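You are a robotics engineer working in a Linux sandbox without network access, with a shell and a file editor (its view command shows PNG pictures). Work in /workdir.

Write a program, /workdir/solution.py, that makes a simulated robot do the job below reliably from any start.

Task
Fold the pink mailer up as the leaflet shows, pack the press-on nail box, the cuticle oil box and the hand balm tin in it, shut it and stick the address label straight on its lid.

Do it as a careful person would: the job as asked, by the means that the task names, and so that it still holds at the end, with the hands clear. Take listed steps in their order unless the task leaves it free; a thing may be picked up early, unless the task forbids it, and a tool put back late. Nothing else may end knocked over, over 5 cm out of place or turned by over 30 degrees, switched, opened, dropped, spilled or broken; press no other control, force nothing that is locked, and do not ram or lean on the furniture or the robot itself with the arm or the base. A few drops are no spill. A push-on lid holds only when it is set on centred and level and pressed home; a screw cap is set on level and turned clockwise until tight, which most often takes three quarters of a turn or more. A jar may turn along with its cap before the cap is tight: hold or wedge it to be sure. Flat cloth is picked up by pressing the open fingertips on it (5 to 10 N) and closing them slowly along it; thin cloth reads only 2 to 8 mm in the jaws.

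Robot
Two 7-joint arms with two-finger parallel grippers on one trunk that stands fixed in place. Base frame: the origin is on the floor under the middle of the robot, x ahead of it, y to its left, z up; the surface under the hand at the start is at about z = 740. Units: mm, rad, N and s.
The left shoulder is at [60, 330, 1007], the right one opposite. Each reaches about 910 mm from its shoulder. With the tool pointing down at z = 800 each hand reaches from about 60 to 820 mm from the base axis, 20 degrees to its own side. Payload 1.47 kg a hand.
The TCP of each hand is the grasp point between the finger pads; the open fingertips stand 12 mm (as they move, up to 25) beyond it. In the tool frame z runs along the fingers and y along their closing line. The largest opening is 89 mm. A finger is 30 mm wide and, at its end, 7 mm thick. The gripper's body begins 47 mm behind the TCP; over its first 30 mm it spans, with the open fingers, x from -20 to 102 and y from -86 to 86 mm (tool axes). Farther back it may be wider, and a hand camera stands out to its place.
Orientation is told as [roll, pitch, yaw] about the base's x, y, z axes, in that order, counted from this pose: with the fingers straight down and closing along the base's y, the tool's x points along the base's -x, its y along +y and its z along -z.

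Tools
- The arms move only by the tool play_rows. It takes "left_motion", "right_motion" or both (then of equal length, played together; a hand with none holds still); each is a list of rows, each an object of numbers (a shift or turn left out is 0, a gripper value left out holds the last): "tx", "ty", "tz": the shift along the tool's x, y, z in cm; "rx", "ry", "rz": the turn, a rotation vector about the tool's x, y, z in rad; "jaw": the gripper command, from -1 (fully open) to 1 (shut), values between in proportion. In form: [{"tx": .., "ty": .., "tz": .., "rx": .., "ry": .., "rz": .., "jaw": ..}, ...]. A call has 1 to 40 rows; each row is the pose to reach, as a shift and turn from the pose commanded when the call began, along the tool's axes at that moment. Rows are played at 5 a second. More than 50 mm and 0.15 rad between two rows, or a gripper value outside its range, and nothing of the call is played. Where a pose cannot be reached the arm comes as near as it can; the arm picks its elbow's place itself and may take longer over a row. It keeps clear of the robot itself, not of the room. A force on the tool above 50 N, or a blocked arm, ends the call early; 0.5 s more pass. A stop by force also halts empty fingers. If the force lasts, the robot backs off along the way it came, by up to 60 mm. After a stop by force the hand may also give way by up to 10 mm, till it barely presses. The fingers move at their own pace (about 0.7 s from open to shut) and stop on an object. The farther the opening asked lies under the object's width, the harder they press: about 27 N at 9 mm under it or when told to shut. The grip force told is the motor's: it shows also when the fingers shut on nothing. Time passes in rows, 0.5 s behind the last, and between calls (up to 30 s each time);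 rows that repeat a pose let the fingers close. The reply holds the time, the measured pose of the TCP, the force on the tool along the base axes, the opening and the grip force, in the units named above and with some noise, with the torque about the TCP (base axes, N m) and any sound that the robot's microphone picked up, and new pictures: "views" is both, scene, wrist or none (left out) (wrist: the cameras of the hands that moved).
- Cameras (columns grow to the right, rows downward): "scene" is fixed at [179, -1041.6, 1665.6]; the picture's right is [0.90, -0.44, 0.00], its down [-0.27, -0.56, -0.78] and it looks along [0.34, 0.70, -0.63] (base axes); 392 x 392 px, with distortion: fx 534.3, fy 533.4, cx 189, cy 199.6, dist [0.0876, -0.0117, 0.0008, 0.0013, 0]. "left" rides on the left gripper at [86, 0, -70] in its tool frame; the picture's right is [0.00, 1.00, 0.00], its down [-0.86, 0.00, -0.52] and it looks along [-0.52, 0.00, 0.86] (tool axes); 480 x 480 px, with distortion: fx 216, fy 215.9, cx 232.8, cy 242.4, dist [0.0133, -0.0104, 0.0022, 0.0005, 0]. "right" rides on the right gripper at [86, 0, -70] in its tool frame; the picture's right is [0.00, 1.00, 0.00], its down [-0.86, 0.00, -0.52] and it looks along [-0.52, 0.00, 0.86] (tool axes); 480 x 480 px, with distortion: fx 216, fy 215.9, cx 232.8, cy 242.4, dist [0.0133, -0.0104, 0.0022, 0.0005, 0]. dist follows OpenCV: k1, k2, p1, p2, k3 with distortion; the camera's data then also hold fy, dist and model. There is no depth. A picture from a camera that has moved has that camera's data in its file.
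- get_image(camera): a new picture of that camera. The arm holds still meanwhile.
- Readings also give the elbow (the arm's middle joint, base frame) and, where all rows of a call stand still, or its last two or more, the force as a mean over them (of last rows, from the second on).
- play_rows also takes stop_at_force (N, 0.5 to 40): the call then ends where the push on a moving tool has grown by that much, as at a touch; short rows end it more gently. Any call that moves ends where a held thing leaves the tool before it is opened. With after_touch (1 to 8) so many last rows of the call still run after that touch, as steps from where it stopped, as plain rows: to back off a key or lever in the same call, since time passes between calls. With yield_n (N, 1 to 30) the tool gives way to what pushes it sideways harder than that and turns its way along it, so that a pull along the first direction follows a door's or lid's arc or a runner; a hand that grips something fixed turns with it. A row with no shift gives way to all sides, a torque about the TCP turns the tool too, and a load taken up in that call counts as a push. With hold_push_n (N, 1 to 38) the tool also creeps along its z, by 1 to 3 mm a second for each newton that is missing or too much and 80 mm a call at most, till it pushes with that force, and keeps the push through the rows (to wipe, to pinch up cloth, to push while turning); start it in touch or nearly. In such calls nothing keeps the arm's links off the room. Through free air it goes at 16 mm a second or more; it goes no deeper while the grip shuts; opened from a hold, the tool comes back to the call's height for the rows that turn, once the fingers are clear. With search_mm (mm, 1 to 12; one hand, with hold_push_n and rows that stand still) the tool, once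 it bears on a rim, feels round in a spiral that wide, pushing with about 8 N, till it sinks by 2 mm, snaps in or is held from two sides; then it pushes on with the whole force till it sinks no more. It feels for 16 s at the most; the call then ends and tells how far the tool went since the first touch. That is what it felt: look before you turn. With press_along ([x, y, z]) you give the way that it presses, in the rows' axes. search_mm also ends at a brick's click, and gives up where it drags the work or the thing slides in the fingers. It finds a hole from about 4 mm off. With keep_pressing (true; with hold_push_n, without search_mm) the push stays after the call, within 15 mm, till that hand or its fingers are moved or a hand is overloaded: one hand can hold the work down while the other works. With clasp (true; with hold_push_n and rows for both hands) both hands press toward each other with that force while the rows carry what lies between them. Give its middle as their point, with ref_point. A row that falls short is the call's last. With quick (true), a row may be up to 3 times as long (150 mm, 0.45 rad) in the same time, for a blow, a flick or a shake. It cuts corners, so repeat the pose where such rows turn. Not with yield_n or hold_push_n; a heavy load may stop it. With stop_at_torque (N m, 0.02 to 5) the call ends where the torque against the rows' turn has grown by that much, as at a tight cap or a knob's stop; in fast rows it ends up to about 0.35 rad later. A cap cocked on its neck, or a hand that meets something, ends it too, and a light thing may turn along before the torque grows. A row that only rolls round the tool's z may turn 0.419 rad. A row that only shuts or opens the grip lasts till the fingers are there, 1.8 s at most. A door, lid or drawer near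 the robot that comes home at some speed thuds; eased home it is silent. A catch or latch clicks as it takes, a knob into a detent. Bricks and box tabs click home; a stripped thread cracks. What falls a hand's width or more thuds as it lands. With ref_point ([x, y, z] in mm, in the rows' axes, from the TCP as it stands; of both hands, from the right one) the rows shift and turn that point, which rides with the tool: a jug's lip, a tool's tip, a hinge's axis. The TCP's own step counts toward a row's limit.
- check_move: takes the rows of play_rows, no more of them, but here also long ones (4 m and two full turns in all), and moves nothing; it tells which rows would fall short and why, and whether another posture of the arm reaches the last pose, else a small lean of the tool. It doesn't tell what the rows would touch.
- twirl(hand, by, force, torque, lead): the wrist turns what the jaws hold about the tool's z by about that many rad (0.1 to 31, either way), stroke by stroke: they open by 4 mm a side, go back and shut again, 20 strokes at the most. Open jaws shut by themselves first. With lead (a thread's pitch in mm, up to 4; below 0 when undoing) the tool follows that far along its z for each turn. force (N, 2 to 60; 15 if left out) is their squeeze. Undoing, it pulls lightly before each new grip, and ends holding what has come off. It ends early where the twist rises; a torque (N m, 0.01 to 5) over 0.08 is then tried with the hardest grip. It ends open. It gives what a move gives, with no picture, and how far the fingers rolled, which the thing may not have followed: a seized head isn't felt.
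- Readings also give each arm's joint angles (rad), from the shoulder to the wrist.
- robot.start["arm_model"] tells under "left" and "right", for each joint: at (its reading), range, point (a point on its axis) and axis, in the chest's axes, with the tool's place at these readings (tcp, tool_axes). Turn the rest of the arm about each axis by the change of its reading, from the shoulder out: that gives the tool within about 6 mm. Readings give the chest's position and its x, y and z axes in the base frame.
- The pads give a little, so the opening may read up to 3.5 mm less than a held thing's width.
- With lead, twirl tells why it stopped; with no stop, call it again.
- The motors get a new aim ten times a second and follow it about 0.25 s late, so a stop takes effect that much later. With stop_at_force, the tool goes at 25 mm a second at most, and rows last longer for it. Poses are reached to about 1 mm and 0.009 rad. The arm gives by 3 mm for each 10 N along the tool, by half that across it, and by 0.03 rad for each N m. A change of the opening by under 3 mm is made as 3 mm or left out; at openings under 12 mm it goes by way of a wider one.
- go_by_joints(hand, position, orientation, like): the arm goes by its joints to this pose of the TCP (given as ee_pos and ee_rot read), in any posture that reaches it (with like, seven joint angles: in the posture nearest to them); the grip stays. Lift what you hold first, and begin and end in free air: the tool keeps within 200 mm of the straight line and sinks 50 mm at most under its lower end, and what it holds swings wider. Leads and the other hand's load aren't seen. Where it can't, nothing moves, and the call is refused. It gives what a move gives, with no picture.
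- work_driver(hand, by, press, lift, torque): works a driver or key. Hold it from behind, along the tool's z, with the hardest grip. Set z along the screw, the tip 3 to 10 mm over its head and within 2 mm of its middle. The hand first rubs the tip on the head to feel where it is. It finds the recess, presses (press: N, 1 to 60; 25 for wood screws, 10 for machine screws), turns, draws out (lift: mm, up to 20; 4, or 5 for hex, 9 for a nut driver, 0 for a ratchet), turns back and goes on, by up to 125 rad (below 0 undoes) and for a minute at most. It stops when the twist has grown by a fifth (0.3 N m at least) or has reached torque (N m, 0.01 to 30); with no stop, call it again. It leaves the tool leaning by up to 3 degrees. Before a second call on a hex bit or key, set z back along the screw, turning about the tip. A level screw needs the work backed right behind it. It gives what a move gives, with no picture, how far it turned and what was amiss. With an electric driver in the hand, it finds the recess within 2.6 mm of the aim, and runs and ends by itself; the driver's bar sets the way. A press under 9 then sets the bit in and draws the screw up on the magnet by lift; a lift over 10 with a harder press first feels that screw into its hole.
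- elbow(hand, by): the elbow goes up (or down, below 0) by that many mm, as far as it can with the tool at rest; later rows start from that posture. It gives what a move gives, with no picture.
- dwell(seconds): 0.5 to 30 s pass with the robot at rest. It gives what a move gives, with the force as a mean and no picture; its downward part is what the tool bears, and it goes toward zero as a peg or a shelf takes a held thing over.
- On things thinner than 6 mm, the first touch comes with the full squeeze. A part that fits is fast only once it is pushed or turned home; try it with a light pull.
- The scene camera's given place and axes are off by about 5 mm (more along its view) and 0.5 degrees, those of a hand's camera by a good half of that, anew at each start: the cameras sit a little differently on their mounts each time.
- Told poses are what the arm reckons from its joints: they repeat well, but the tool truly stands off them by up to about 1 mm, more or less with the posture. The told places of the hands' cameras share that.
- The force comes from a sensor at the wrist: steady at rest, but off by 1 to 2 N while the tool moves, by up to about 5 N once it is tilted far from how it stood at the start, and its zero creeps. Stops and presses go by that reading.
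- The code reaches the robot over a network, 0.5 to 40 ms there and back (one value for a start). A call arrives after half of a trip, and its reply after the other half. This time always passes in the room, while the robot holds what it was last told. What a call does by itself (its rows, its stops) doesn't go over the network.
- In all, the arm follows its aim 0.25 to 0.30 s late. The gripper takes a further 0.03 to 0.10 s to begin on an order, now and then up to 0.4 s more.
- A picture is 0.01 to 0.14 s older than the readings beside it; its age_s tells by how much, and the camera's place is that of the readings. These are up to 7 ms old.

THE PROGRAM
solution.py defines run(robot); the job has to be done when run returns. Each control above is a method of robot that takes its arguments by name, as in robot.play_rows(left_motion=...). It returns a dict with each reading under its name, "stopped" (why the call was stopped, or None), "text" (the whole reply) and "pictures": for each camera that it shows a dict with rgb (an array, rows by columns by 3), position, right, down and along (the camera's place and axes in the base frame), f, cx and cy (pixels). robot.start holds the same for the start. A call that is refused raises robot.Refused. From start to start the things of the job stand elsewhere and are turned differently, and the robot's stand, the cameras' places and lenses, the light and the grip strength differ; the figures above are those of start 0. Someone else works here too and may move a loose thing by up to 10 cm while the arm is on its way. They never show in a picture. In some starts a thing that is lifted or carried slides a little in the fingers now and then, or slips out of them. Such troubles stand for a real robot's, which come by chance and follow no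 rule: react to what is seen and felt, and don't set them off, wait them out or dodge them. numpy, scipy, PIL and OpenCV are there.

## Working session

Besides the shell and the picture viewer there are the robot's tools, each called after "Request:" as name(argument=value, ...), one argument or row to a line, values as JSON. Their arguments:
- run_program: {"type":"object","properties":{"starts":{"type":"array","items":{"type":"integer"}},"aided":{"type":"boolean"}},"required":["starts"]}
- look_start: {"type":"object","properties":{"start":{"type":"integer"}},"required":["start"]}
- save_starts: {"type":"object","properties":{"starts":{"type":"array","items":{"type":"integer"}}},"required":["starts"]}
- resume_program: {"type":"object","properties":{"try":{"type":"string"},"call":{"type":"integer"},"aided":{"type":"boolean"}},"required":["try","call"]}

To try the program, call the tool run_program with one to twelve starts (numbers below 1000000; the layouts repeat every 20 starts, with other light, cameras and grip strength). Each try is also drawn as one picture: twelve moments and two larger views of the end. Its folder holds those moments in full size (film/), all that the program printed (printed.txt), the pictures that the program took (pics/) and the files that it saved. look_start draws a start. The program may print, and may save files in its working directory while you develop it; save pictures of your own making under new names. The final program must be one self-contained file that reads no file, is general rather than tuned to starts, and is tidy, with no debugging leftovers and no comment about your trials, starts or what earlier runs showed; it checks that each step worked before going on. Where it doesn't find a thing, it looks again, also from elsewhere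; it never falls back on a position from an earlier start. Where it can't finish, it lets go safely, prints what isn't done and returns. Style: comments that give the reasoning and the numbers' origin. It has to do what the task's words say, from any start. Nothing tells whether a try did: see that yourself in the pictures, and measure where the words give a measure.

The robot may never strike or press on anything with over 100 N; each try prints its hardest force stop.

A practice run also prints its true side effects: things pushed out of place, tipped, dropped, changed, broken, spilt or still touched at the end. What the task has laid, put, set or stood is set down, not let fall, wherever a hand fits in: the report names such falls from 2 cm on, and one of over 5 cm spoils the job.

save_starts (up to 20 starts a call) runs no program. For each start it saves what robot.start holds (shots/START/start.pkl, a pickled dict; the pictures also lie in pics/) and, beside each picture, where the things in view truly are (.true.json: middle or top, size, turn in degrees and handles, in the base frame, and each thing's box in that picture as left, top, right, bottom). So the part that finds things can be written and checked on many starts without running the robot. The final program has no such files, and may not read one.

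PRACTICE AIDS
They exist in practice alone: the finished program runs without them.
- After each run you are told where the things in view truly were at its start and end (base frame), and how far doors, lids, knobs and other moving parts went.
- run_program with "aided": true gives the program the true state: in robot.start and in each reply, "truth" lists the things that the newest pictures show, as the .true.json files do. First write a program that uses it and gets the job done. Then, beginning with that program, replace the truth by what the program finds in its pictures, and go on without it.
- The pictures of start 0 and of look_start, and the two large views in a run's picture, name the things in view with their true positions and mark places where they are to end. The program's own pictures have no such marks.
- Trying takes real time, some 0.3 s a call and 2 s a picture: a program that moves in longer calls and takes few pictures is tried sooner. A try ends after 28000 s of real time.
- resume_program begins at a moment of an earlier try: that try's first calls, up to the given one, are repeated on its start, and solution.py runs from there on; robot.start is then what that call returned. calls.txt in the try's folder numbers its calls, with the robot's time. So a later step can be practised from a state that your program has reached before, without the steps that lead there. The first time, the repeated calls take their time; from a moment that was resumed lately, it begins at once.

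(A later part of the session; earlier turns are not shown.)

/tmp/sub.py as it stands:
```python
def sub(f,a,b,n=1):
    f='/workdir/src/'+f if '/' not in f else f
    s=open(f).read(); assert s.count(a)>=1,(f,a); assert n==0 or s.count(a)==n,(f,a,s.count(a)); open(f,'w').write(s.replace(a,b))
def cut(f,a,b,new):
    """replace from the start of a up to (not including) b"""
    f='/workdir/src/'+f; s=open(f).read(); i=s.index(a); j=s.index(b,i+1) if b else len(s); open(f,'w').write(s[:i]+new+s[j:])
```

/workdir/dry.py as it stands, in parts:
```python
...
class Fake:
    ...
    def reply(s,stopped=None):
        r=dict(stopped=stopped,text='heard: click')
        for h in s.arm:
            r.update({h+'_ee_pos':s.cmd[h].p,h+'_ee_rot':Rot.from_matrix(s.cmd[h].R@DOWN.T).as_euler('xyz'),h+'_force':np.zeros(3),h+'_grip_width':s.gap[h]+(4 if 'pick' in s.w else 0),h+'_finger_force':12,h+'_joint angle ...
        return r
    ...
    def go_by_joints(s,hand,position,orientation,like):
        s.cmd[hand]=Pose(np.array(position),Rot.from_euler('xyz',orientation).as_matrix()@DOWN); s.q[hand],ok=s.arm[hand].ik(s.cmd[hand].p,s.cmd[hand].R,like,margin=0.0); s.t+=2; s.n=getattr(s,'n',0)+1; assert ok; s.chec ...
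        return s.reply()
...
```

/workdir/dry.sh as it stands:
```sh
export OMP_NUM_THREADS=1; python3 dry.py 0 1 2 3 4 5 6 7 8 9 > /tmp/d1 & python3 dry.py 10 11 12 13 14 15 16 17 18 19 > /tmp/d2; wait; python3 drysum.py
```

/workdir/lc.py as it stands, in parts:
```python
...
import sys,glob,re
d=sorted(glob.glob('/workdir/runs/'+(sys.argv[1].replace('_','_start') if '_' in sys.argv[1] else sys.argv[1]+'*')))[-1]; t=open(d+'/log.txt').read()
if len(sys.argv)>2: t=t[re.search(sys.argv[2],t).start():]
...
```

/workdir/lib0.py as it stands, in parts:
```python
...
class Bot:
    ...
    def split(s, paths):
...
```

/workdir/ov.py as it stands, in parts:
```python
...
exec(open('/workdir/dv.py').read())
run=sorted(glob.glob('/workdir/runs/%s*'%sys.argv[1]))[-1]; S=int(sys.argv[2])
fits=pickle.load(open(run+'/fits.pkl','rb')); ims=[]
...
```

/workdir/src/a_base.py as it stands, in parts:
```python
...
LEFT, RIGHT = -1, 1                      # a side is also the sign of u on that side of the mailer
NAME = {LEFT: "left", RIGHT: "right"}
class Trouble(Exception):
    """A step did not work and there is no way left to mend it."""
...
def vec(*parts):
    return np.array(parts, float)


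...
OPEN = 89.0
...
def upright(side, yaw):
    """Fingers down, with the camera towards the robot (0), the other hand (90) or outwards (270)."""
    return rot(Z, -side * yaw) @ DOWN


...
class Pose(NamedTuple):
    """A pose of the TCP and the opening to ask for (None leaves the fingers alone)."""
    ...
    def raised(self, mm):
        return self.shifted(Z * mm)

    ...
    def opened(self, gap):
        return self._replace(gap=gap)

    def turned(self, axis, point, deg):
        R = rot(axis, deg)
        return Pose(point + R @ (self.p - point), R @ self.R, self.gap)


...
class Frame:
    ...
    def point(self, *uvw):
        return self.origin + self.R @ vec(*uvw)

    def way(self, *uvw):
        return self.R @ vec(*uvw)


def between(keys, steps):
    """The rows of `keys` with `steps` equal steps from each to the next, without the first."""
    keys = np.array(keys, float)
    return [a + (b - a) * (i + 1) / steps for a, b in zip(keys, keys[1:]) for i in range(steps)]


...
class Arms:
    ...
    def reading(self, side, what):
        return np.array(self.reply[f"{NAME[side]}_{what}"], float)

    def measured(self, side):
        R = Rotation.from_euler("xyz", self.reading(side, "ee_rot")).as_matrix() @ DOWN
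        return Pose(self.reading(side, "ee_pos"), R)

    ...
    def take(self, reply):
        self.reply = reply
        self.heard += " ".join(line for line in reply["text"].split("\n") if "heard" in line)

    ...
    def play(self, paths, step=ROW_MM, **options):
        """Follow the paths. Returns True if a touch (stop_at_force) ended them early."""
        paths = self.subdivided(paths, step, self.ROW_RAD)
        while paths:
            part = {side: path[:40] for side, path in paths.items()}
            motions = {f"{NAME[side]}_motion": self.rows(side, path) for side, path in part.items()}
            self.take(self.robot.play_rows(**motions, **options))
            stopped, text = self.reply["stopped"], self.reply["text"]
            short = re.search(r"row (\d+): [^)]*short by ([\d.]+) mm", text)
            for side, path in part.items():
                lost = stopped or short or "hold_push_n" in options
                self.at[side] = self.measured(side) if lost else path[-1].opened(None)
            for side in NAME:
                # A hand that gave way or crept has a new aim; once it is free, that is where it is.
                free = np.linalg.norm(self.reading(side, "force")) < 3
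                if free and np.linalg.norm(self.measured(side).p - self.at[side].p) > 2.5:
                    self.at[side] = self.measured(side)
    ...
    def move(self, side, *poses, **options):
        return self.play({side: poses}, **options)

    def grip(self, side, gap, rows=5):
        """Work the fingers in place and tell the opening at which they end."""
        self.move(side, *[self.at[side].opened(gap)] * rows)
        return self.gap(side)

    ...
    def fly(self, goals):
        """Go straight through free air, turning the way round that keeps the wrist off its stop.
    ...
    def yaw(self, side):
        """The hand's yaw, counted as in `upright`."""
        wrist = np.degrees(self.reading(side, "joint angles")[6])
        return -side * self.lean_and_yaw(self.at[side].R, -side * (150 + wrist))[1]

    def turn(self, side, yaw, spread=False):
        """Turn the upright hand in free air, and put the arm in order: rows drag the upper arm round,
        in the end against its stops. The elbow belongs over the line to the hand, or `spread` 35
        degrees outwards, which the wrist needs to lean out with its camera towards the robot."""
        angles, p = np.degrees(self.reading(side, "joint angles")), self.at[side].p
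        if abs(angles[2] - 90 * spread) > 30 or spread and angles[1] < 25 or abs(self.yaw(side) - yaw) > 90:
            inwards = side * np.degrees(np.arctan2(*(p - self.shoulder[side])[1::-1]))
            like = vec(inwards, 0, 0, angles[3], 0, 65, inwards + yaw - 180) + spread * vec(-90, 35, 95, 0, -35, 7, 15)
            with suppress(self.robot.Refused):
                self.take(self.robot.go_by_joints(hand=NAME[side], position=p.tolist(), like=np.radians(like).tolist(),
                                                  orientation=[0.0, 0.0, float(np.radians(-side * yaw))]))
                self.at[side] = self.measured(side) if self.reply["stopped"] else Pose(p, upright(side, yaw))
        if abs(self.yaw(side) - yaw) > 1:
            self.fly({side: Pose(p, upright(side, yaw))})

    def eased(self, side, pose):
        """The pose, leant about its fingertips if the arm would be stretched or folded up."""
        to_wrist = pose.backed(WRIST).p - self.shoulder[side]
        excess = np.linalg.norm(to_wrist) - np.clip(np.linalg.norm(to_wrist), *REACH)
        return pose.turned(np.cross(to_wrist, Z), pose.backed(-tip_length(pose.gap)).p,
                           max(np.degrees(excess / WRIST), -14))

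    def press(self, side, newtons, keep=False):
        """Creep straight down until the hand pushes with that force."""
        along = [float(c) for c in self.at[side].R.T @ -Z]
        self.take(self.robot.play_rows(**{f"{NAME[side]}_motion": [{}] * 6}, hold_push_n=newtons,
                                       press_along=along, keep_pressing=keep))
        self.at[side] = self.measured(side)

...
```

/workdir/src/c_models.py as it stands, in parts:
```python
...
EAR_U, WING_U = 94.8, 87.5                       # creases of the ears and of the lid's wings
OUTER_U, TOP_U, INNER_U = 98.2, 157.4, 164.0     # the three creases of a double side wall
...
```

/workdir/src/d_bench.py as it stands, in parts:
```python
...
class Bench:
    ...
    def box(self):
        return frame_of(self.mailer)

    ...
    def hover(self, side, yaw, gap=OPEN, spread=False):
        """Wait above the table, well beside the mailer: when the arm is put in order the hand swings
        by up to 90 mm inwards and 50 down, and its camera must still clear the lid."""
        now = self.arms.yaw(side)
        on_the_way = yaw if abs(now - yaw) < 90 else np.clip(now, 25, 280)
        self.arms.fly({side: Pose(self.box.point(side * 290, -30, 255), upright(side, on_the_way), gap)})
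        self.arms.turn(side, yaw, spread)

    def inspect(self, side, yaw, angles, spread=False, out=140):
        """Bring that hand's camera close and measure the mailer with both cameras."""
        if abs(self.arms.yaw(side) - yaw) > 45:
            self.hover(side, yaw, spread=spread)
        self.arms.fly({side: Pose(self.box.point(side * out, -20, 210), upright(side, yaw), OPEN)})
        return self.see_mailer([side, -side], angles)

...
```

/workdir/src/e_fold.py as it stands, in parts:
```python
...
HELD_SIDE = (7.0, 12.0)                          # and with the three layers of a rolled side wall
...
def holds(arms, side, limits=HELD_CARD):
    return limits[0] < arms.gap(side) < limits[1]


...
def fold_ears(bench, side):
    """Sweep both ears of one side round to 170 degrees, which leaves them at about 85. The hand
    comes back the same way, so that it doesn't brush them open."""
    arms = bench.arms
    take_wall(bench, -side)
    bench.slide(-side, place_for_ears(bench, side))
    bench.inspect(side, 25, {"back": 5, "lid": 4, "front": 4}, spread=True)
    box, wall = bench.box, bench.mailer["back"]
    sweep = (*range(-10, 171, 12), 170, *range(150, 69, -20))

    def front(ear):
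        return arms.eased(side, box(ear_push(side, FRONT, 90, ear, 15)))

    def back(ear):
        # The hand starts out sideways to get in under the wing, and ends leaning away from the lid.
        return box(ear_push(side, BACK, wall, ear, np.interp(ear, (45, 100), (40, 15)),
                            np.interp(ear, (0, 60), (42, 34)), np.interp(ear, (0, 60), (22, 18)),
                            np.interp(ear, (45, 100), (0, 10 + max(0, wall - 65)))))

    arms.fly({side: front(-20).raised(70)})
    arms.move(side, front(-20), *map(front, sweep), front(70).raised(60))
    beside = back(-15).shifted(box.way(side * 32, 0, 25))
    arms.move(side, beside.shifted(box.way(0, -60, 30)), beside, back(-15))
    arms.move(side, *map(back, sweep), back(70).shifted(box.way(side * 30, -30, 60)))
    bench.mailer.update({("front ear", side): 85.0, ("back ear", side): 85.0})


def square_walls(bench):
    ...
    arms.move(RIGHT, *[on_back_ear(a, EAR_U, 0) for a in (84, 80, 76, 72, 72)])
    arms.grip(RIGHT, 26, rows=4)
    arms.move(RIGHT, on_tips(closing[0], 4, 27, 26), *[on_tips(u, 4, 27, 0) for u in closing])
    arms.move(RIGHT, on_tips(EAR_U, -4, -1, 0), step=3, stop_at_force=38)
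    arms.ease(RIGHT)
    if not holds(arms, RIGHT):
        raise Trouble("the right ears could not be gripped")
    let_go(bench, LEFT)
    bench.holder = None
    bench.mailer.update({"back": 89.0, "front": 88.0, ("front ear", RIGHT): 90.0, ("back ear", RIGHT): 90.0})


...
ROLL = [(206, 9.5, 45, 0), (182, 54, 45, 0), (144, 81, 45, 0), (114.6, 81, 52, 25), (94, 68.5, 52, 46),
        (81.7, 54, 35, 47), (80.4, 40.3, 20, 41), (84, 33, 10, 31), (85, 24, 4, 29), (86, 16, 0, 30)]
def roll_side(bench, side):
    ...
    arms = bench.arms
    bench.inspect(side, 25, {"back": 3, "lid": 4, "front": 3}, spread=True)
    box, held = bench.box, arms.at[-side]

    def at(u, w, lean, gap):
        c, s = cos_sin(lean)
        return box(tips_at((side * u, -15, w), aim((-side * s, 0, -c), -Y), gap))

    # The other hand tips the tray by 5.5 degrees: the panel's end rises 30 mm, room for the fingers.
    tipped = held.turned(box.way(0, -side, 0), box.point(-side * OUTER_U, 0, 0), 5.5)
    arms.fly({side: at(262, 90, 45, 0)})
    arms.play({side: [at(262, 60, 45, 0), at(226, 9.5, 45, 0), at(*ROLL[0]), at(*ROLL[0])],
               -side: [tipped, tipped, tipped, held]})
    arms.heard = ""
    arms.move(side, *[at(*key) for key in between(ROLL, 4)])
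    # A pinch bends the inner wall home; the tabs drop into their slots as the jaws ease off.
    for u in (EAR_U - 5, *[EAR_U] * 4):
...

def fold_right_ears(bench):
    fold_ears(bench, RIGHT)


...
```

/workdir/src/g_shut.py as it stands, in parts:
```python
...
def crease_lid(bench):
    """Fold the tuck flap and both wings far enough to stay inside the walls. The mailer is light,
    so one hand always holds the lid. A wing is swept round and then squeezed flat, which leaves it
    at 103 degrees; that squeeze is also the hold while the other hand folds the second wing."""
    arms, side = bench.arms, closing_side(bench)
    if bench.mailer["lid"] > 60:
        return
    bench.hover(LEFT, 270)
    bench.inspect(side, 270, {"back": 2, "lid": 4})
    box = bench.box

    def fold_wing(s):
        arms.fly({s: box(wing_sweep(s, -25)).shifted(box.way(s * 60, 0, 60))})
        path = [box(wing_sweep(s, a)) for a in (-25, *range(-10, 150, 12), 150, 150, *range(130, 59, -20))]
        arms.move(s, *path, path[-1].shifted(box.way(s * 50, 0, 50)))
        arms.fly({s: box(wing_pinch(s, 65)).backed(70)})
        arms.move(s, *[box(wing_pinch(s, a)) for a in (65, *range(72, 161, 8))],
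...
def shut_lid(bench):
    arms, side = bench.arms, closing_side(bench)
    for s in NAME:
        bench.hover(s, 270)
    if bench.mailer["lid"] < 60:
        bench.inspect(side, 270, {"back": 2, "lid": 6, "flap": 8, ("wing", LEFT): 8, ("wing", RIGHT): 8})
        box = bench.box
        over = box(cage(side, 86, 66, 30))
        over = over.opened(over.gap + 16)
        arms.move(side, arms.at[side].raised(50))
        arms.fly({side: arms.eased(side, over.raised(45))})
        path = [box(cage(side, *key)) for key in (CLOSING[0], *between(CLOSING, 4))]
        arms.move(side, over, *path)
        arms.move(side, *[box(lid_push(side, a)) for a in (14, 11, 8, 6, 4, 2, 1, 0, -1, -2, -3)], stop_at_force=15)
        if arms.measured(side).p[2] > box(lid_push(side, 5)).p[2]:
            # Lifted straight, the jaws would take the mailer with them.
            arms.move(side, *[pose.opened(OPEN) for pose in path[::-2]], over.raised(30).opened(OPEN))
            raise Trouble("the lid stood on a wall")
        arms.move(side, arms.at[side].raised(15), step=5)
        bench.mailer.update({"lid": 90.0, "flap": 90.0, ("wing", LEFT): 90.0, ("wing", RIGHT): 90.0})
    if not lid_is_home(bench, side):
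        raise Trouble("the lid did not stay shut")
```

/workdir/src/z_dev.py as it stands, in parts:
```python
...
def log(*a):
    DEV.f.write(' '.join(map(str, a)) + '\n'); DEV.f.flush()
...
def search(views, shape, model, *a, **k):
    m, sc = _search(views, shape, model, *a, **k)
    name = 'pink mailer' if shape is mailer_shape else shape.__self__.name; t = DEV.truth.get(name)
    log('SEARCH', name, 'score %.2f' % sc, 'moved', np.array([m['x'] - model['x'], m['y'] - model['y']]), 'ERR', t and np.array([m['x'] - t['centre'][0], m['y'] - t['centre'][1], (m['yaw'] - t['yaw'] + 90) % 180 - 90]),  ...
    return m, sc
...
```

```bash
cd /workdir; cat > /tmp/e4.py <<'EOF'
exec(open('/tmp/sub.py').read())
cut('a_base.py','    def turn(self','    def eased','''    def in_order(self, side, spread):
        """Rows drag the upper arm round, in the end against its stops. The elbow belongs over the line
        to the hand, or `spread` 35 degrees outwards, which the wrist needs to lean out with its camera
        towards the robot."""
        angles = np.degrees(self.reading(side, "joint angles"))
        return abs(angles[2] - 90 * spread) < 30 and (angles[1] > 25 or not spread)

    def turn(self, side, yaw, spread=False):
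        """Turn the upright hand in free air, and put the arm in order."""
        p = self.at[side].p
        inwards = side * np.degrees(np.arctan2(*(p - self.shoulder[side])[1::-1]))
        like = vec(inwards, 0, 0, np.degrees(self.reading(side, "joint angles")[3]), 0, 65, inwards + yaw - 180)
        like += spread * vec(-90, 35, 95, 0, -35, 7, 15)
        if not self.in_order(side, spread) or abs(self.yaw(side) - yaw) > 90:
            with suppress(self.robot.Refused):
                self.take(self.robot.go_by_joints(hand=NAME[side], position=p.tolist(), like=np.radians(like).tolist(),
                                                  orientation=[0.0, 0.0, float(np.radians(-side * yaw))]))
                self.at[side] = self.measured(side) if self.reply["stopped"] else Pose(p, upright(side, yaw))
        if abs(self.yaw(side) - yaw) > 1:
            self.fly({side: Pose(p, upright(side, yaw))})

''')
sub('d_bench.py','if abs(self.arms.yaw(side) - yaw) > 45:','if abs(self.arms.yaw(side) - yaw) > 45 or not self.arms.in_order(side, spread):')
sub('e_fold.py','''("back ear", side): 85.0})
''','''("back ear", side): 85.0})
    arms.fly({side: Pose(box.point(side * 235, -20, 210), upright(side, 25), OPEN)})
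''')
cut('e_fold.py','    # The other hand tips the tray','def fold_right_ears','''    def locks():
        """A pinch bends the inner wall home, and its tabs catch in their slots. They sink a little
        with each pinch that follows, and all the way under a push on the wall's top."""
        for attempt in range(6):
            u = EAR_U - 5 * (attempt == 0)
            arms.move(side, *[at(u, 14, 0, 0)] * 8)
            if "click" in arms.heard and holds(arms, side, HELD_SIDE):
                return True
            if attempt and not holds(arms, side, HELD_SIDE):
                break
            arms.move(side, *[at(u, 14, 0, 36)] * 4)
            if attempt in (1, 3):
                arms.move(side, at(u, 76, 0, 36), *[at(u, 76, 0, 0)] * 3, at(u, 66, 0, 0))
                arms.press(side, 15)
                arms.move(side, at(u, 72, 0, 0), *[at(u, 72, 0, 36)] * 3)
                if arms.move(side, at(u, 50, 0, 36), stop_at_force=6):
                    break
                arms.move(side, at(u, 14, 0, 36))
        arms.move(side, *[arms.at[side].opened(50)] * 3, at(130, 110, 20, 50))
        return False

    # The other hand tips the tray by 5.5 degrees: the panel's end rises 30 mm, room for the fingers.
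    tipped = held.turned(box.way(0, -side, 0), box.point(-side * OUTER_U, 0, 0), 5.5)
    arms.heard = ""
    for _ in range(2):
        arms.fly({side: at(262, 90, 45, 0)})
        arms.play({side: [at(262, 60, 45, 0), at(226, 9.5, 45, 0), at(*ROLL[0]), at(*ROLL[0])],
                   -side: [tipped, tipped, tipped, held]})
        arms.move(side, *[at(*key) for key in between(ROLL, 4)])
        if locks():
            break
    else:
        raise Trouble(f"the {NAME[side]} wall did not lock")
    bench.mailer.update({("outer", side): 90.0, ("top", side): 81.0, ("inner", side): 99.0,
                         ("front ear", side): 90.0, ("back ear", side): 90.0})
    arms.grip(-side, 30, rows=4)
    arms.move(-side, arms.at[-side].raised(85))
    bench.holder = side


''')
sub('f_pack.py','''    bench.holder = None
    bench.hover(RIGHT, 270)''','''    bench.holder = None
    bench.inspect(RIGHT, 270, {"back": 2, "lid": 4}, out=235)''')
sub('g_shut.py','''    bench.hover(LEFT, 270)
    bench.inspect(side''','''    bench.hover(-side, 270)
    bench.inspect(side''')
sub('g_shut.py','''    for s in NAME:
        bench.hover(s, 270)
    if bench.mailer["lid"] < 60:
        bench.inspect(side, 270, {"back": 2, "lid": 6, "flap": 8, ("wing", LEFT): 8, ("wing", RIGHT): 8})
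''','''    bench.hover(-side, 270)
    bench.inspect(side, 270, {"back": 2, "lid": 6, "flap": 8, ("wing", LEFT): 8, ("wing", RIGHT): 8})
    if bench.mailer["lid"] < 60:
''')
EOF
python3 /tmp/e4.py; python3 mk.py last=7; sh dry.sh | cut -c1-170; grep == /tmp/d1 | head -3;  L() { python3 lc.py $1 "$2" $3 | sed -E 's/ q\[[^]]*\]//g; s/ hand=.*//' | cut -c1-200; }; L 066_24 "==== STEP 10" | grep -v hover
```

```text
1/raise_front_wall:138 r J6~0 18:5  [-58 -41 129 140 -13 5 3]
3/fold_ears:231 l J7 13:2 4:8 8:8  [ -64 55 67 126 -17 33 -173]
3/fold_ears:232 l J7 13:4  [ -58 56 63 127 -18 27 -171]
4/fold_ears:231 r J7 0:0 10:0 12:0 19:0 2:0 4:0 8:0 1:1 n=13 [ -83 52 77 137 -17 38 -175]
4/fold_ears:232 r J7 0:2 1:2 10:2 12:2 19:2 2:2 4:2 8:2 n=12 [ -64 59 64 124 -21 33 -173]
5/ease:284 r J7 13:3 1:5 3:6 18:7 19:7 6:7 0:8 14:8 n=12 [ -94 -29 130 131 38 33 -172]
5/roll_side:314 l J7 13:2  [-105 65 86 142 -28 51 -173]
5/roll_side:315 l J7 13:1 3:7  [-102 65 80 142 -30 48 -174]
5/roll_side:315 l nail 19:3 8:3  knuckle+
5/roll_side:315 r J3 1:0 19:0 9:0 8:6  [-160 -15 175 139 12 23 -175]
5/roll_side:315 r J7 0:0 11:0 12:0 13:0 14:0 15:0 16:0 17:0 n=16 [-144 -12 166 144 19 21 -175]
5/roll_side:315 r SHORT 19:-3 1:-2 9:-1  [-161 -9 175 147 11 21 -175]
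5/roll_side:317 l J6~0 19:1 16:3 9:3 8:5 12:6 7:6  [ -41 57 69 139 -18 1 -154]
5/roll_side:317 l J7 13:6  [ -91 65 72 145 -35 34 -169]
5/roll_side:324 r J3 19:3 1:4 9:4 8:6  [-158 -10 172 146 2 21 -167]
5/roll_side:325 r J3 19:4 1:5 9:5 8:7  [-157 -2 171 146 -1 29 -165]
5/square_walls:255 r J7 0:0 1:0 11:0 12:0 14:0 15:0 16:0 17:0 n=19 [-102 -22 113 118 24 65 -175]
5/square_walls:256 r J7 0:0 1:0 11:0 12:0 13:0 14:0 15:0 16:0 n=19 [-133 -22 147 114 18 61 -175]
5/square_walls:259 r J7 0:0 1:0 11:0 12:0 13:0 14:0 15:0 16:0 n=19 [-136 -24 152 117 18 57 -175]
5/square_walls:260 r J7 1:3 13:3 19:4 0:5 14:5 17:5 18:5 3:5 n=18 [-151 -18 165 126 8 39 -172]
5/square_walls:261 r J7 1:3 13:3 19:4 0:5 14:5 17:5 18:5 3:5 n=18 [-151 -18 165 126 8 39 -172]
5/square_walls:262 r J7 1:6 13:6 19:7  [-149 -12 164 136 5 30 -169]
5/square_walls:263 r J7 13:3 1:5 3:6 18:7 19:7 6:7 0:8 14:8 n=12 [ -94 -29 130 131 38 33 -172]
6/hover:111 r J3 19:4 9:5 1:7 8:8  [-158 10 171 143 -3 45 -159]
6/roll_side:314 r J7 10:2 1:4 4:6 19:7  [ -89 59 82 136 -20 43 -173]
6/roll_side:315 r J7 10:0 1:3 4:4 19:5  [ -86 60 76 136 -22 40 -175]
6/roll_side:317 r J6~0 3:5 18:6  [ -51 60 70 143 -27 5 -152]
6/roll_side:317 r J7 10:4 1:7  [ -74 61 69 138 -25 27 -171]
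6/roll_side:324 l nail 19:3  pad+
7/hover:111 r J7 1:0 10:0 18:0 3:4  [ -52 -7 58 136 8 49 -175]
7/place_tray:21 r J7 18:5 1:6 10:8  [ -36 -20 64 144 25 47 -170]
8/hover:111 l J7 16:5 2:8  [ -37 -35 40 139 25 70 -170]
== 0 E381 t=424 joints=13 (465 -115) (451 -80) (451 -80) (451 -70) (451 -80) (451 40) (451 -115)
== 1 E425 t=423 joints=11 (509 -120) (490 -105) (490 -105) (490 -80) (490 -120) (490 20) (490 -155)
== 2 E328 t=432 joints=14 (412 -65) (448 -80) (448 -80) (413 -25) (448 -80) (443 55) (408 -75)
==== STEP 10 shut the lid call 237
#241 shut_lid:1336/inspect t=445.2  r2   |r[495 -316 950] F[0 -1 0] w88.9/0
FIT pink mailer agree 660 like 0.98 [0.98, 0.98] x=479.4 y=-172.4 yaw=-73.0 back=89.2 lid=2.3 flap=77.6 wing-1=96.1 wing+1=103.4 ERR [-0.6 -0.4  0. ]
#244 shut_lid:1340 t=447.1  r2   |r[495 -314 999] F[0 0 0] w88.9/0
#245 shut_lid:1341/fly t=448.9  r6   |r[533 -166 978] F[0 0 0] w52.6/0 T BW=90
#246 shut_lid:1343 t=453.8  r22   |r[464 -188 834] F[0 -2 4] w71.4/4 T BW=91 FW=89 L=67 TF=104 (481 -172 741 -73 0)
#247 shut_lid:1344 t=457.0  r11 stop_at_force=15  |r[447 -193 819] F[0 0 4] w64.0/1 T L=91 TF=89 (477 -173 741 -73 0)
#248 shut_lid:1349 t=458.2  r3   |r[446 -193 832] F[0 0 0] w63.6/0
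#249 lid_is_home:1318 t=459.7  r5   |r[448 -192 838] F[0 0 0] w0.0/23
#250 lid_is_home:1320/press t=461.4  r6 push=8 keepFalse  |r[449 -192 822] F[-4 -2 11] w0.0/22 T L=92 TF=88
#251 lid_is_home:1321 t=463.6  r8   |r[448 -192 830] F[0 0 0] w0.0/23 T L=90 TF=89
#252 lid_is_home:1322 t=464.7  r1 stop_at_force=1.5 !! stopped in row 1 (right hand): touch |r[448 -192 824] F[0 0 0] w0.0/23
#253 lid_is_home:1326 t=466.1  r4   |r[448 -192 830] F[0 0 0] w0.0/22
#254 lid_is_home:1327 t=467.0  r2   |r[448 -193 891] F[0 0 0] w0.0/23
==== STEP 11 lay the label on call 254
#257 lay_label:1431/inspect t=471.2  l2   |l[419 -44 950] F[0 0 0] w88.9/0 T LBE=90
FIT pink mailer agree 780 like 0.99 [0.99, 0.99] x=476.3 y=-174.0 yaw=-73.1 ERR [-0.7 -1.  -0.1]
#260 peel_label:1399/fly t=474.4  r12   |r[549 -429 959] F[0 0 0] w23.8/0
SEARCH address label score 0.61 moved [0. 0.] ERR [ 0.1 -0.3  5. ] ([558.0, -429.0, 815.0], 0)
FIT address label agree 292 like 0.92  x=557.4 y=-429.5 yaw=-94.8 ERR [-0.6 -0.5  0.2] 
#262 peel_label:1404/fly t=476.4  r7   |r[528 -476 902] F[1 1 0] w23.8/0
FIT address label agree 306 like 0.96 [0.92, 0.99] x=557.6 y=-429.5 z=815.8 yaw=-94.9 ERR [-0.4 -0.5  0.1] 
#264 peel_label:1411 t=478.1  r5   |r[523 -521 866] F[0 0 -1] w23.8/0
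#265 peel_label:1412 t=482.1  r3 stop_at_force=8  |r[526 -486 815] F[1 0 0] w23.8/0
#266 peel_label:1415/grip t=484.0  r5   |r[526 -486 815] F[0 0 1] w0.4/24
#267 peel_label:1420 t=491.8  r36   |r[529 -462 884] F[0 0 0] w0.4/24
#268 peel_label:1422 t=492.5  r1   |r[528 -462 924] F[0 0 0] w0.4/23
FIT pink mailer agree 696 like 0.99  x=476.0 y=-173.6 yaw=-73.2 ERR [-1.  -0.6 -0.2]
#270 lay_label:1435/fly t=494.5  r6l6   |l[473 -164 974] F[0 1 0] w60.1/0 |r[473 -257 880] F[1 0 0] w0.4/24
FIT address label agree 268 like 1.0  x=480.0 y=-192.9 yaw=-72.0 middle=23.9 free=29.0 ERR [-2.   2.1 -0. ] 
#272 lay_label:1449 t=496.5  r3l3   |l[470 -154 896] F[0 1 0] w0.0/22 |r[471 -250 844] F[1 0 0] w0.4/24
#273 lay_label:1450 t=499.9  r14   |r[471 -248 830] F[1 0 0] w0.4/23 T TF=90 (476 -173 741 -73 0)
#274 lay_label:1451 t=500.8  l2   |l[470 -155 831] F[0 1 0] w0.0/22 T (476 -173 741 -74 0)
#275 lay_label:1452/press t=502.5  l6 push=10 keepTrue  |l[471 -156 828] F[-3 4 10] w0.0/22 |r[471 -248 828] F[3 -1 -6] w0.4/24 T L=91 TF=88 (477 -174 741 -73 0)
#276 lay_label:1454/grip t=504.7  r4   |r[471 -248 828] F[0 0 0] w8.2/0
#277 lay_label:1456 t=506.3  r5   |r[478 -273 852] F[0 0 0] w8.2/0
#278 lay_label:1457 t=507.6  r4   |r[486 -304 998] F[0 0 0] w8.2/0 T L=92
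#279 lay_label:1458 t=509.8  l8   |l[470 -155 833] F[0 1 -1] w0.0/22 T L=91
==== STEP 12 press the label down call 279
#280 rub_label:1469/fly t=510.5  l1   |l[470 -154 838] F[1 1 -1] w0.0/22
#281 rub_label:1471 t=516.4  l27   |l[489 -215 837] F[0 1 0] w0.0/22 T L=92 (479 -176 741 -73 0)
#282 rub_label:1471 t=522.6  l28   |l[489 -215 837] F[1 1 0] w35.9/0 T L=91 (481 -178 741 -73 0)
#283 rub_label:1472 t=524.1  l4   |l[474 -164 974] F[1 1 0] w60.1/0
FIT pink mailer agree 726 like 0.99  x=479.0 y=-178.2 yaw=-73.2 ERR [-2.  -0.2 -0.2]
FIT address label agree 320 like 1.0  x=487.3 y=-196.9 yaw=-74.0 ERR [-0.7  0.1  0. ] 
```

```bash
cd /workdir; cat > jm.py <<'EOF'
# jm.py run: joint margins < 15 deg, shortfalls and stops in the real logs
import sys,glob,re,collections
for d in sorted(glob.glob('/workdir/runs/%s*'%sys.argv[1])):
    out={}; w=''
    for l in open(d+'/log.txt'):
        if l.startswith('#'):
            w=re.sub(r'/(fly|move|grip|press|turn):\d+','',l.split()[1]); w='/'.join(w.split('/')[-1:]); n=l.split()[0]
            if 'short by' in l: out[w+' SHORT']=(0,n+' '+re.search(r'row \d+: [^)]*',l).group(0)[-60:])
            if 'passed its limit' in l or 'blocked' in l: out[w+' STOP']=(0,n)
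        for h,q in re.findall(r'([lr]) \[[^\]]*\] F\[[^\]]*\] w\S+ q\[([^\]]*)\]',l):
            q=[int(x) for x in q.split()]
            for j,lim in ((0,175),(1,117),(2,175),(4,175),(6,175)):
                m=lim-abs(q[j]); k='%s J%d'%(h,j+1)
                if m<12 and (k not in out or m<out[k][0]): out[k]=(m,n+' '+w+str(q).replace(' ',''))
    print(d[-8:],'; '.join('%s %d %s'%(k,*v) for k,v in out.items()))
EOF
python3 jm.py 066 | cut -c1-420; grep -A1 "fold_ears:96[0-9] \|fold_ears:96[0-9]/fly\|roll_side:102[458]" runs/066_start27/log.txt | grep -v "^--" | sed -E 's/ +/ /g; s/F\[[^]]*\]//g' | cut -c1-140 | paste - - | cut -c1-230
```

```text
_start21 
_start23 square_walls:997 STOP 0 #110
_start24 
_start27 
_start30 r J7 11 #68 fold_ears:969[-65,73,69,111,-38,45,-164]
_start33 
_start36 
_start39 
#65 fold_right_ears:1044/fold_ears:966/fly:235 t=108.8 r4 	 l [358 101 802]  w3.1/14 q[ 20 -1 13 152 44 28 84] r [326 -67 857]  w0.0/23 q[-62 61 101 148 -62 57 -96]
#66 fold_right_ears:1044/fold_ears:967 t=114.6 r26 	 l [358 101 802]  w3.1/13 q[ 20 -2 13 152 44 28 84] r [382 -66 847]  w0.0/23 q[ -58 60 94 141 -64 55 -102]
#67 fold_right_ears:1044/fold_ears:969 t=117.3 r7 	 l [358 101 802]  w3.1/13 q[ 20 -1 13 152 44 28 84] r [504 -88 767]  w0.0/23 q[ -60 85 74 125 -70 39 -129]
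#89 fold_left_ears:1048/fold_ears:966/fly:235 t=157.2 l4 	 l [332 48 858]  w0.0/22 q[ -66 34 105 149 -37 36 -112] r [ 359 -120 799]  w3.1/25 q[ 24 -3 8 156 47 24 79]
#90 fold_left_ears:1048/fold_ears:967 t=163.0 l26 	 l [386 46 847]  w0.0/22 q[ -55 31 90 142 -33 34 -121] r [ 359 -120 799]  w3.1/25 q[ 24 -3 8 156 47 24 79]
#91 fold_left_ears:1048/fold_ears:969 t=165.7 l7 	 l [510 66 766]  w0.0/23 q[ -48 64 64 126 -41 21 -144] r [ 359 -120 799]  w2.7/25 q[ 24 -3 8 156 47 24 79]
#119 roll_left_side:1053/roll_side:1024/fly:235 t=218.1 l7 	 l [407 201 847]  w0.0/19 q[ -96 72 86 150 -44 42 -152] r [ 415 -173 774]  w2.7/25 q[ -60 38 80 145 -69 43 -106]
#120 roll_left_side:1053/roll_side:1025 t=220.4 l5r5 	 l [407 145 768]  w0.0/20 q[ -78 70 67 148 -57 24 -145] r [ 415 -174 774]  w3.1/25 q[ -61 38 80 146 -69 42 -106]
#121 roll_left_side:1053/roll_side:1028 t=228.2 l36 	 l [406 7 782]  w29.6/1 q[ -18 38 63 125 -48 47 -104] r [ 415 -174 775]  w3.1/25 q[ -61 38 80 146 -69 42 -106]
#138 roll_right_side:1061/roll_side:1024/fly:235 t=256.4 r7 	 l [413 145 779]  w9.4/28 q[ -47 29 72 141 -46 40 -119] r [ 410 -231 848]  w0.0/23 q[-102 79 86 149 -48 50 -151]
#139 roll_right_side:1061/roll_side:1025 t=258.1 r5l5 	 l [413 145 779]  w9.4/28 q[ -48 29 72 141 -46 40 -119] r [ 411 -176 768]  w0.0/23 q[ -86 78 69 147 -63 33 -144]
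#140 roll_right_side:1061/roll_side:1028 t=266.3 r36 	 l [413 145 779]  w9.4/28 q[ -47 29 72 141 -46 40 -119] r [413 -38 782]  w31.2/1 q[ -29 46 72 127 -58 53 -100]
```

```bash
cd /workdir; L() { python3 lc.py $1 "$2" $3 | sed -E 's/ q\[[^]]*\]//g; s/ hand=.*//; s/ t=[0-9.]+ //' | cut -c1-190; }; L 066_24 "==== STEP 7" | awk '/STEP 10/{exit} {print}' | grep -v "hover\|inspect"
```

```text
==== STEP 7 set the tray in place call 147
ROOM [ 446.9 -170.   740.1]
#148 slide:723 r11   |l[431 99 864] F[0 0 0] w30.4/0 |r[432 -265 778] F[0 0 0] w9.4/28 T BW=89 FW=89 L=2 RBE=90 RFE=90 RIW=100 ROW=90 RWT=81 (447 -170 742 -90 0)
#149 place_tray:1081/grip r4   |r[432 -265 778] F[0 0 0] w30.4/0 T RIW=98 (447 -170 741 -90 0)
#150 place_tray:1082 r2   |r[432 -265 864] F[1 0 0] w30.4/0
==== STEP 8 pack the goods call 152
FIT pink mailer agree 612 like 1.0 [1.0, 0.99] x=469.3 y=-179.7 yaw=-74.2 back=88.5 lid=3.2 ERR [-1.7  0.3 -0.2]
#159 locate:1111/fly l20   |l[548 140 877] F[0 0 0] w81.9/0
SEARCH press-on nail box score 0.77 moved [18.  6.] ERR [-2.3 -2.4  3. ] ([564.0, 150.0, 748.0], 0)
FIT press-on nail box agree 304 like 1.0  x=562.8 y=148.9 yaw=-182.6 ERR [-1.2 -1.1  0.4] 
#161 locate:1111/fly l1   |l[567 149 877] F[0 0 0] w81.9/0
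SEARCH press-on nail box score 0.78 moved [0. 0.] ERR [-1.2 -1.1  3. ] ([564.0, 150.0, 748.0], 0)
FIT press-on nail box agree 304 like 1.0  x=562.9 y=148.9 yaw=-182.5 ERR [-1.1 -1.1  0.5] 
#163 pick:1124/fly l2   |l[566 149 792] F[0 0 0] w65.5/0
#164 pick:1125 l1 stop_at_force=5  |l[566 149 767] F[0 1 0] w65.5/0
#165 pick:1127/grip l5   |l[567 149 767] F[0 0 0] w51.1/11
#166 put_in:1146 l2   |l[567 149 798] F[0 0 0] w51.1/10
#167 put_in:1147/fly l18   |l[387 66 797] F[0 1 0] w51.1/10
FIT pink mailer agree 660 like 0.99  x=469.4 y=-180.4 yaw=-73.8 ERR [-1.6 -0.4  0.2]
#169 put_in:1150 l8   |l[459 -147 803] F[0 1 0] w51.1/10
#170 put_in:1153 l1 stop_at_force=3 !! stopped in row 1 (left hand): touch |l[459 -148 770] F[-1 0 0] w51.1/10
#171 put_in:1155/grip l4   |l[459 -148 770] F[0 0 1] w57.7/0 T (471 -179 741 -74 0)
#172 put_in:1156 l2   |l[454 -150 855] F[0 0 0] w57.7/0
FIT pink mailer agree 672 like 0.99 [0.99, 0.99] x=469.9 y=-179.2 yaw=-73.9 back=88.6 lid=2.6 ERR [-1.1 -0.2  0.1]
SEARCH press-on nail box score 0.29 moved [-6. 30.] ERR [ 2.9 -3.2  4. ] ([461.0, -146.0, 751.0], 0)
#179 locate:1111/fly l7   |l[627 230 879] F[0 0 0] w55.8/0
SEARCH cuticle oil box score 0.91 moved [0. 0.] ERR [-1.2 -1.2  0. ] ([630.0, 234.0, 750.0], 0)
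FIT cuticle oil box agree 252 like 0.95  x=629.4 y=233.8 yaw=-120.0 ERR [-0.6 -0.2 -0. ] 
#181 pick:1124/fly l2   |l[628 230 797] F[0 0 0] w39.8/0
#182 pick:1125 l1 stop_at_force=5  |l[627 231 770] F[0 0 0] w39.8/0
#183 pick:1127/grip l5   |l[628 230 770] F[0 0 0] w25.7/11
#184 put_in:1146 l2   |l[628 230 800] F[0 0 0] w25.7/11
#185 put_in:1147/fly l7   |l[386 66 799] F[0 0 0] w25.7/11
FIT pink mailer agree 780 like 0.99  x=469.4 y=-179.4 yaw=-73.8 ERR [-1.6 -0.4  0.2]
#187 put_in:1150 l10   |l[478 -203 805] F[0 0 0] w25.7/11
#188 put_in:1153 l1 stop_at_force=3 !! stopped in row 1 (left hand): touch |l[478 -204 773] F[0 0 0] w25.7/11
#189 put_in:1155/grip l4   |l[477 -204 772] F[0 0 0] w32.0/0
#190 put_in:1156 l2   |l[472 -205 858] F[-1 0 0] w32.0/0
#191 close_up:1165 l6   |l[480 -230 773] F[0 0 0] w0.0/22
#192 close_up:1166 l10   |l[471 -201 773] F[0 0 0] w0.0/22 T (471 -178 741 -74 0)
#193 close_up:1167 l2   |l[471 -200 862] F[-1 1 -1] w0.0/22
FIT pink mailer agree 657 like 0.98 [0.98, 0.98] x=469.5 y=-178.5 yaw=-74.0 back=88.8 lid=2.6 ERR [-1.5 -0.5  0. ]
SEARCH cuticle oil box score 0.29 moved [10. 10.] ERR [ 5.5  1.5 -6. ] ([474.0, -170.0, 753.0], 0)
#199 locate:1111/fly l8   |l[702 117 876] F[0 0 -1] w80.0/0
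SEARCH hand balm tin score 0.80 moved [0. 0.] ERR [ -1.4  -0.8 -81. ] ([706.0, 119.0, 749.0], 0)
FIT hand balm tin agree 176 like 0.96  x=707.0 y=119.7 yaw=3.2 ERR [  1.    0.7 -77.8] 
#201 pick:1124/fly l2   |l[704 118 793] F[-1 0 0] w64.0/0
#202 pick:1125 l1 stop_at_force=5  |l[704 118 767] F[0 0 0] w64.0/0
#203 pick:1127/grip l5   |l[703 118 767] F[0 0 0] w49.5/18
#204 put_in:1146 l2   |l[694 156 798] F[0 0 0] w49.5/18
#205 put_in:1147/fly l8   |l[387 67 797] F[0 0 0] w49.5/19
FIT pink mailer agree 756 like 0.98  x=469.2 y=-178.4 yaw=-74.2 ERR [-1.8 -0.4 -0.2]
#207 put_in:1150 l9   |l[480 -225 804] F[0 0 0] w49.5/17
#208 put_in:1153 l1 stop_at_force=3 !! stopped in row 1 (left hand): touch |l[480 -224 770] F[0 0 0] w49.5/18
#209 put_in:1155/grip l4   |l[480 -224 769] F[0 0 0] w56.6/0
#210 put_in:1156 l2   |l[474 -226 854] F[0 0 0] w56.6/0
FIT pink mailer agree 696 like 0.97 [0.96, 0.98] x=471.8 y=-176.4 yaw=-72.3 back=88.7 lid=2.3 ERR [-1.2 -0.4 -0.3]
SEARCH hand balm tin score 0.38 moved [ 10. -40.] ERR [-2.2  2.6 56. ] ([484.0, -219.0, 752.0], 0)
==== STEP 9 fold the lid's flaps call 214
FIT pink mailer agree 687 like 0.97 [0.97, 0.97] x=471.8 y=-175.9 yaw=-72.2 back=88.9 lid=2.8 ERR [-1.2  0.1 -0.2]
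#221 crease_lid:1267/fly l7   |l[483 -10 933] F[0 1 0] w40.2/0
#222 crease_lid:1268 l2   |l[503 -71 870] F[0 1 2] w40.2/0 T (473 -177 742 -72 0)
#223 crease_lid:1269/grip l5   |l[503 -71 870] F[0 1 0] w2.7/25 T (474 -177 742 -72 0)
#224 crease_lid:1274 r2   |r[495 -316 1040] F[0 0 0] w88.9/0
#225 crease_lid:1275/fly r4   |r[558 -158 1015] F[0 0 0] w0.0/23
#226 crease_lid:1276 r32   |r[591 -304 1028] F[0 0 0] w0.0/22 T BW=90 TF=74
#227 fold_wing:1257/fly r6   |r[615 -325 945] F[0 0 0] w0.0/23
#228 fold_wing:1259 r24   |r[560 -333 935] F[0 0 0] w0.0/22 T RLW=72 (474 -178 742 -72 0)
#229 fold_wing:1260/fly r5   |r[605 -302 928] F[0 0 0] w40.2/0 T (474 -177 742 -72 0)
#230 fold_wing:1261 r19   |l[502 -70 869] F[-2 5 1] w3.1/25 |r[553 -237 879] F[1 -4 0] w7.0/27 T RLW=172 (473 -176 742 -73 0)
#231 crease_lid:1279/grip l4   |l[503 -70 870] F[-1 4 0] w30.0/0
#232 crease_lid:1280 l2   |l[483 -10 933] F[0 1 0] w30.0/0 |r[552 -235 879] F[0 0 0] w7.0/28 T (472 -174 742 -73 0)
#233 fold_wing:1257/fly l1   |l[501 29 945] F[0 1 0] w0.0/23 T (473 -174 741 -73 0)
#234 fold_wing:1259 l24   |l[451 5 935] F[0 1 0] w0.0/23 T LLW=73 (473 -172 742 -74 0)
#235 fold_wing:1260/fly l5   |l[508 4 928] F[0 1 0] w40.2/0 T (473 -172 741 -74 0)
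#236 fold_wing:1261 l19   |l[503 -81 879] F[-1 4 0] w7.4/15 |r[553 -236 879] F[2 -3 0] w7.0/28 T LLW=172 (472 -175 742 -73 0)
#237 crease_lid:1283 l9r9   |l[507 -4 928] F[0 1 0] w46.0/0 |r[600 -296 928] F[0 0 0] w46.0/0 T LLW=91 L=2 RLW=103 (480 -172 741 -73 0)
```

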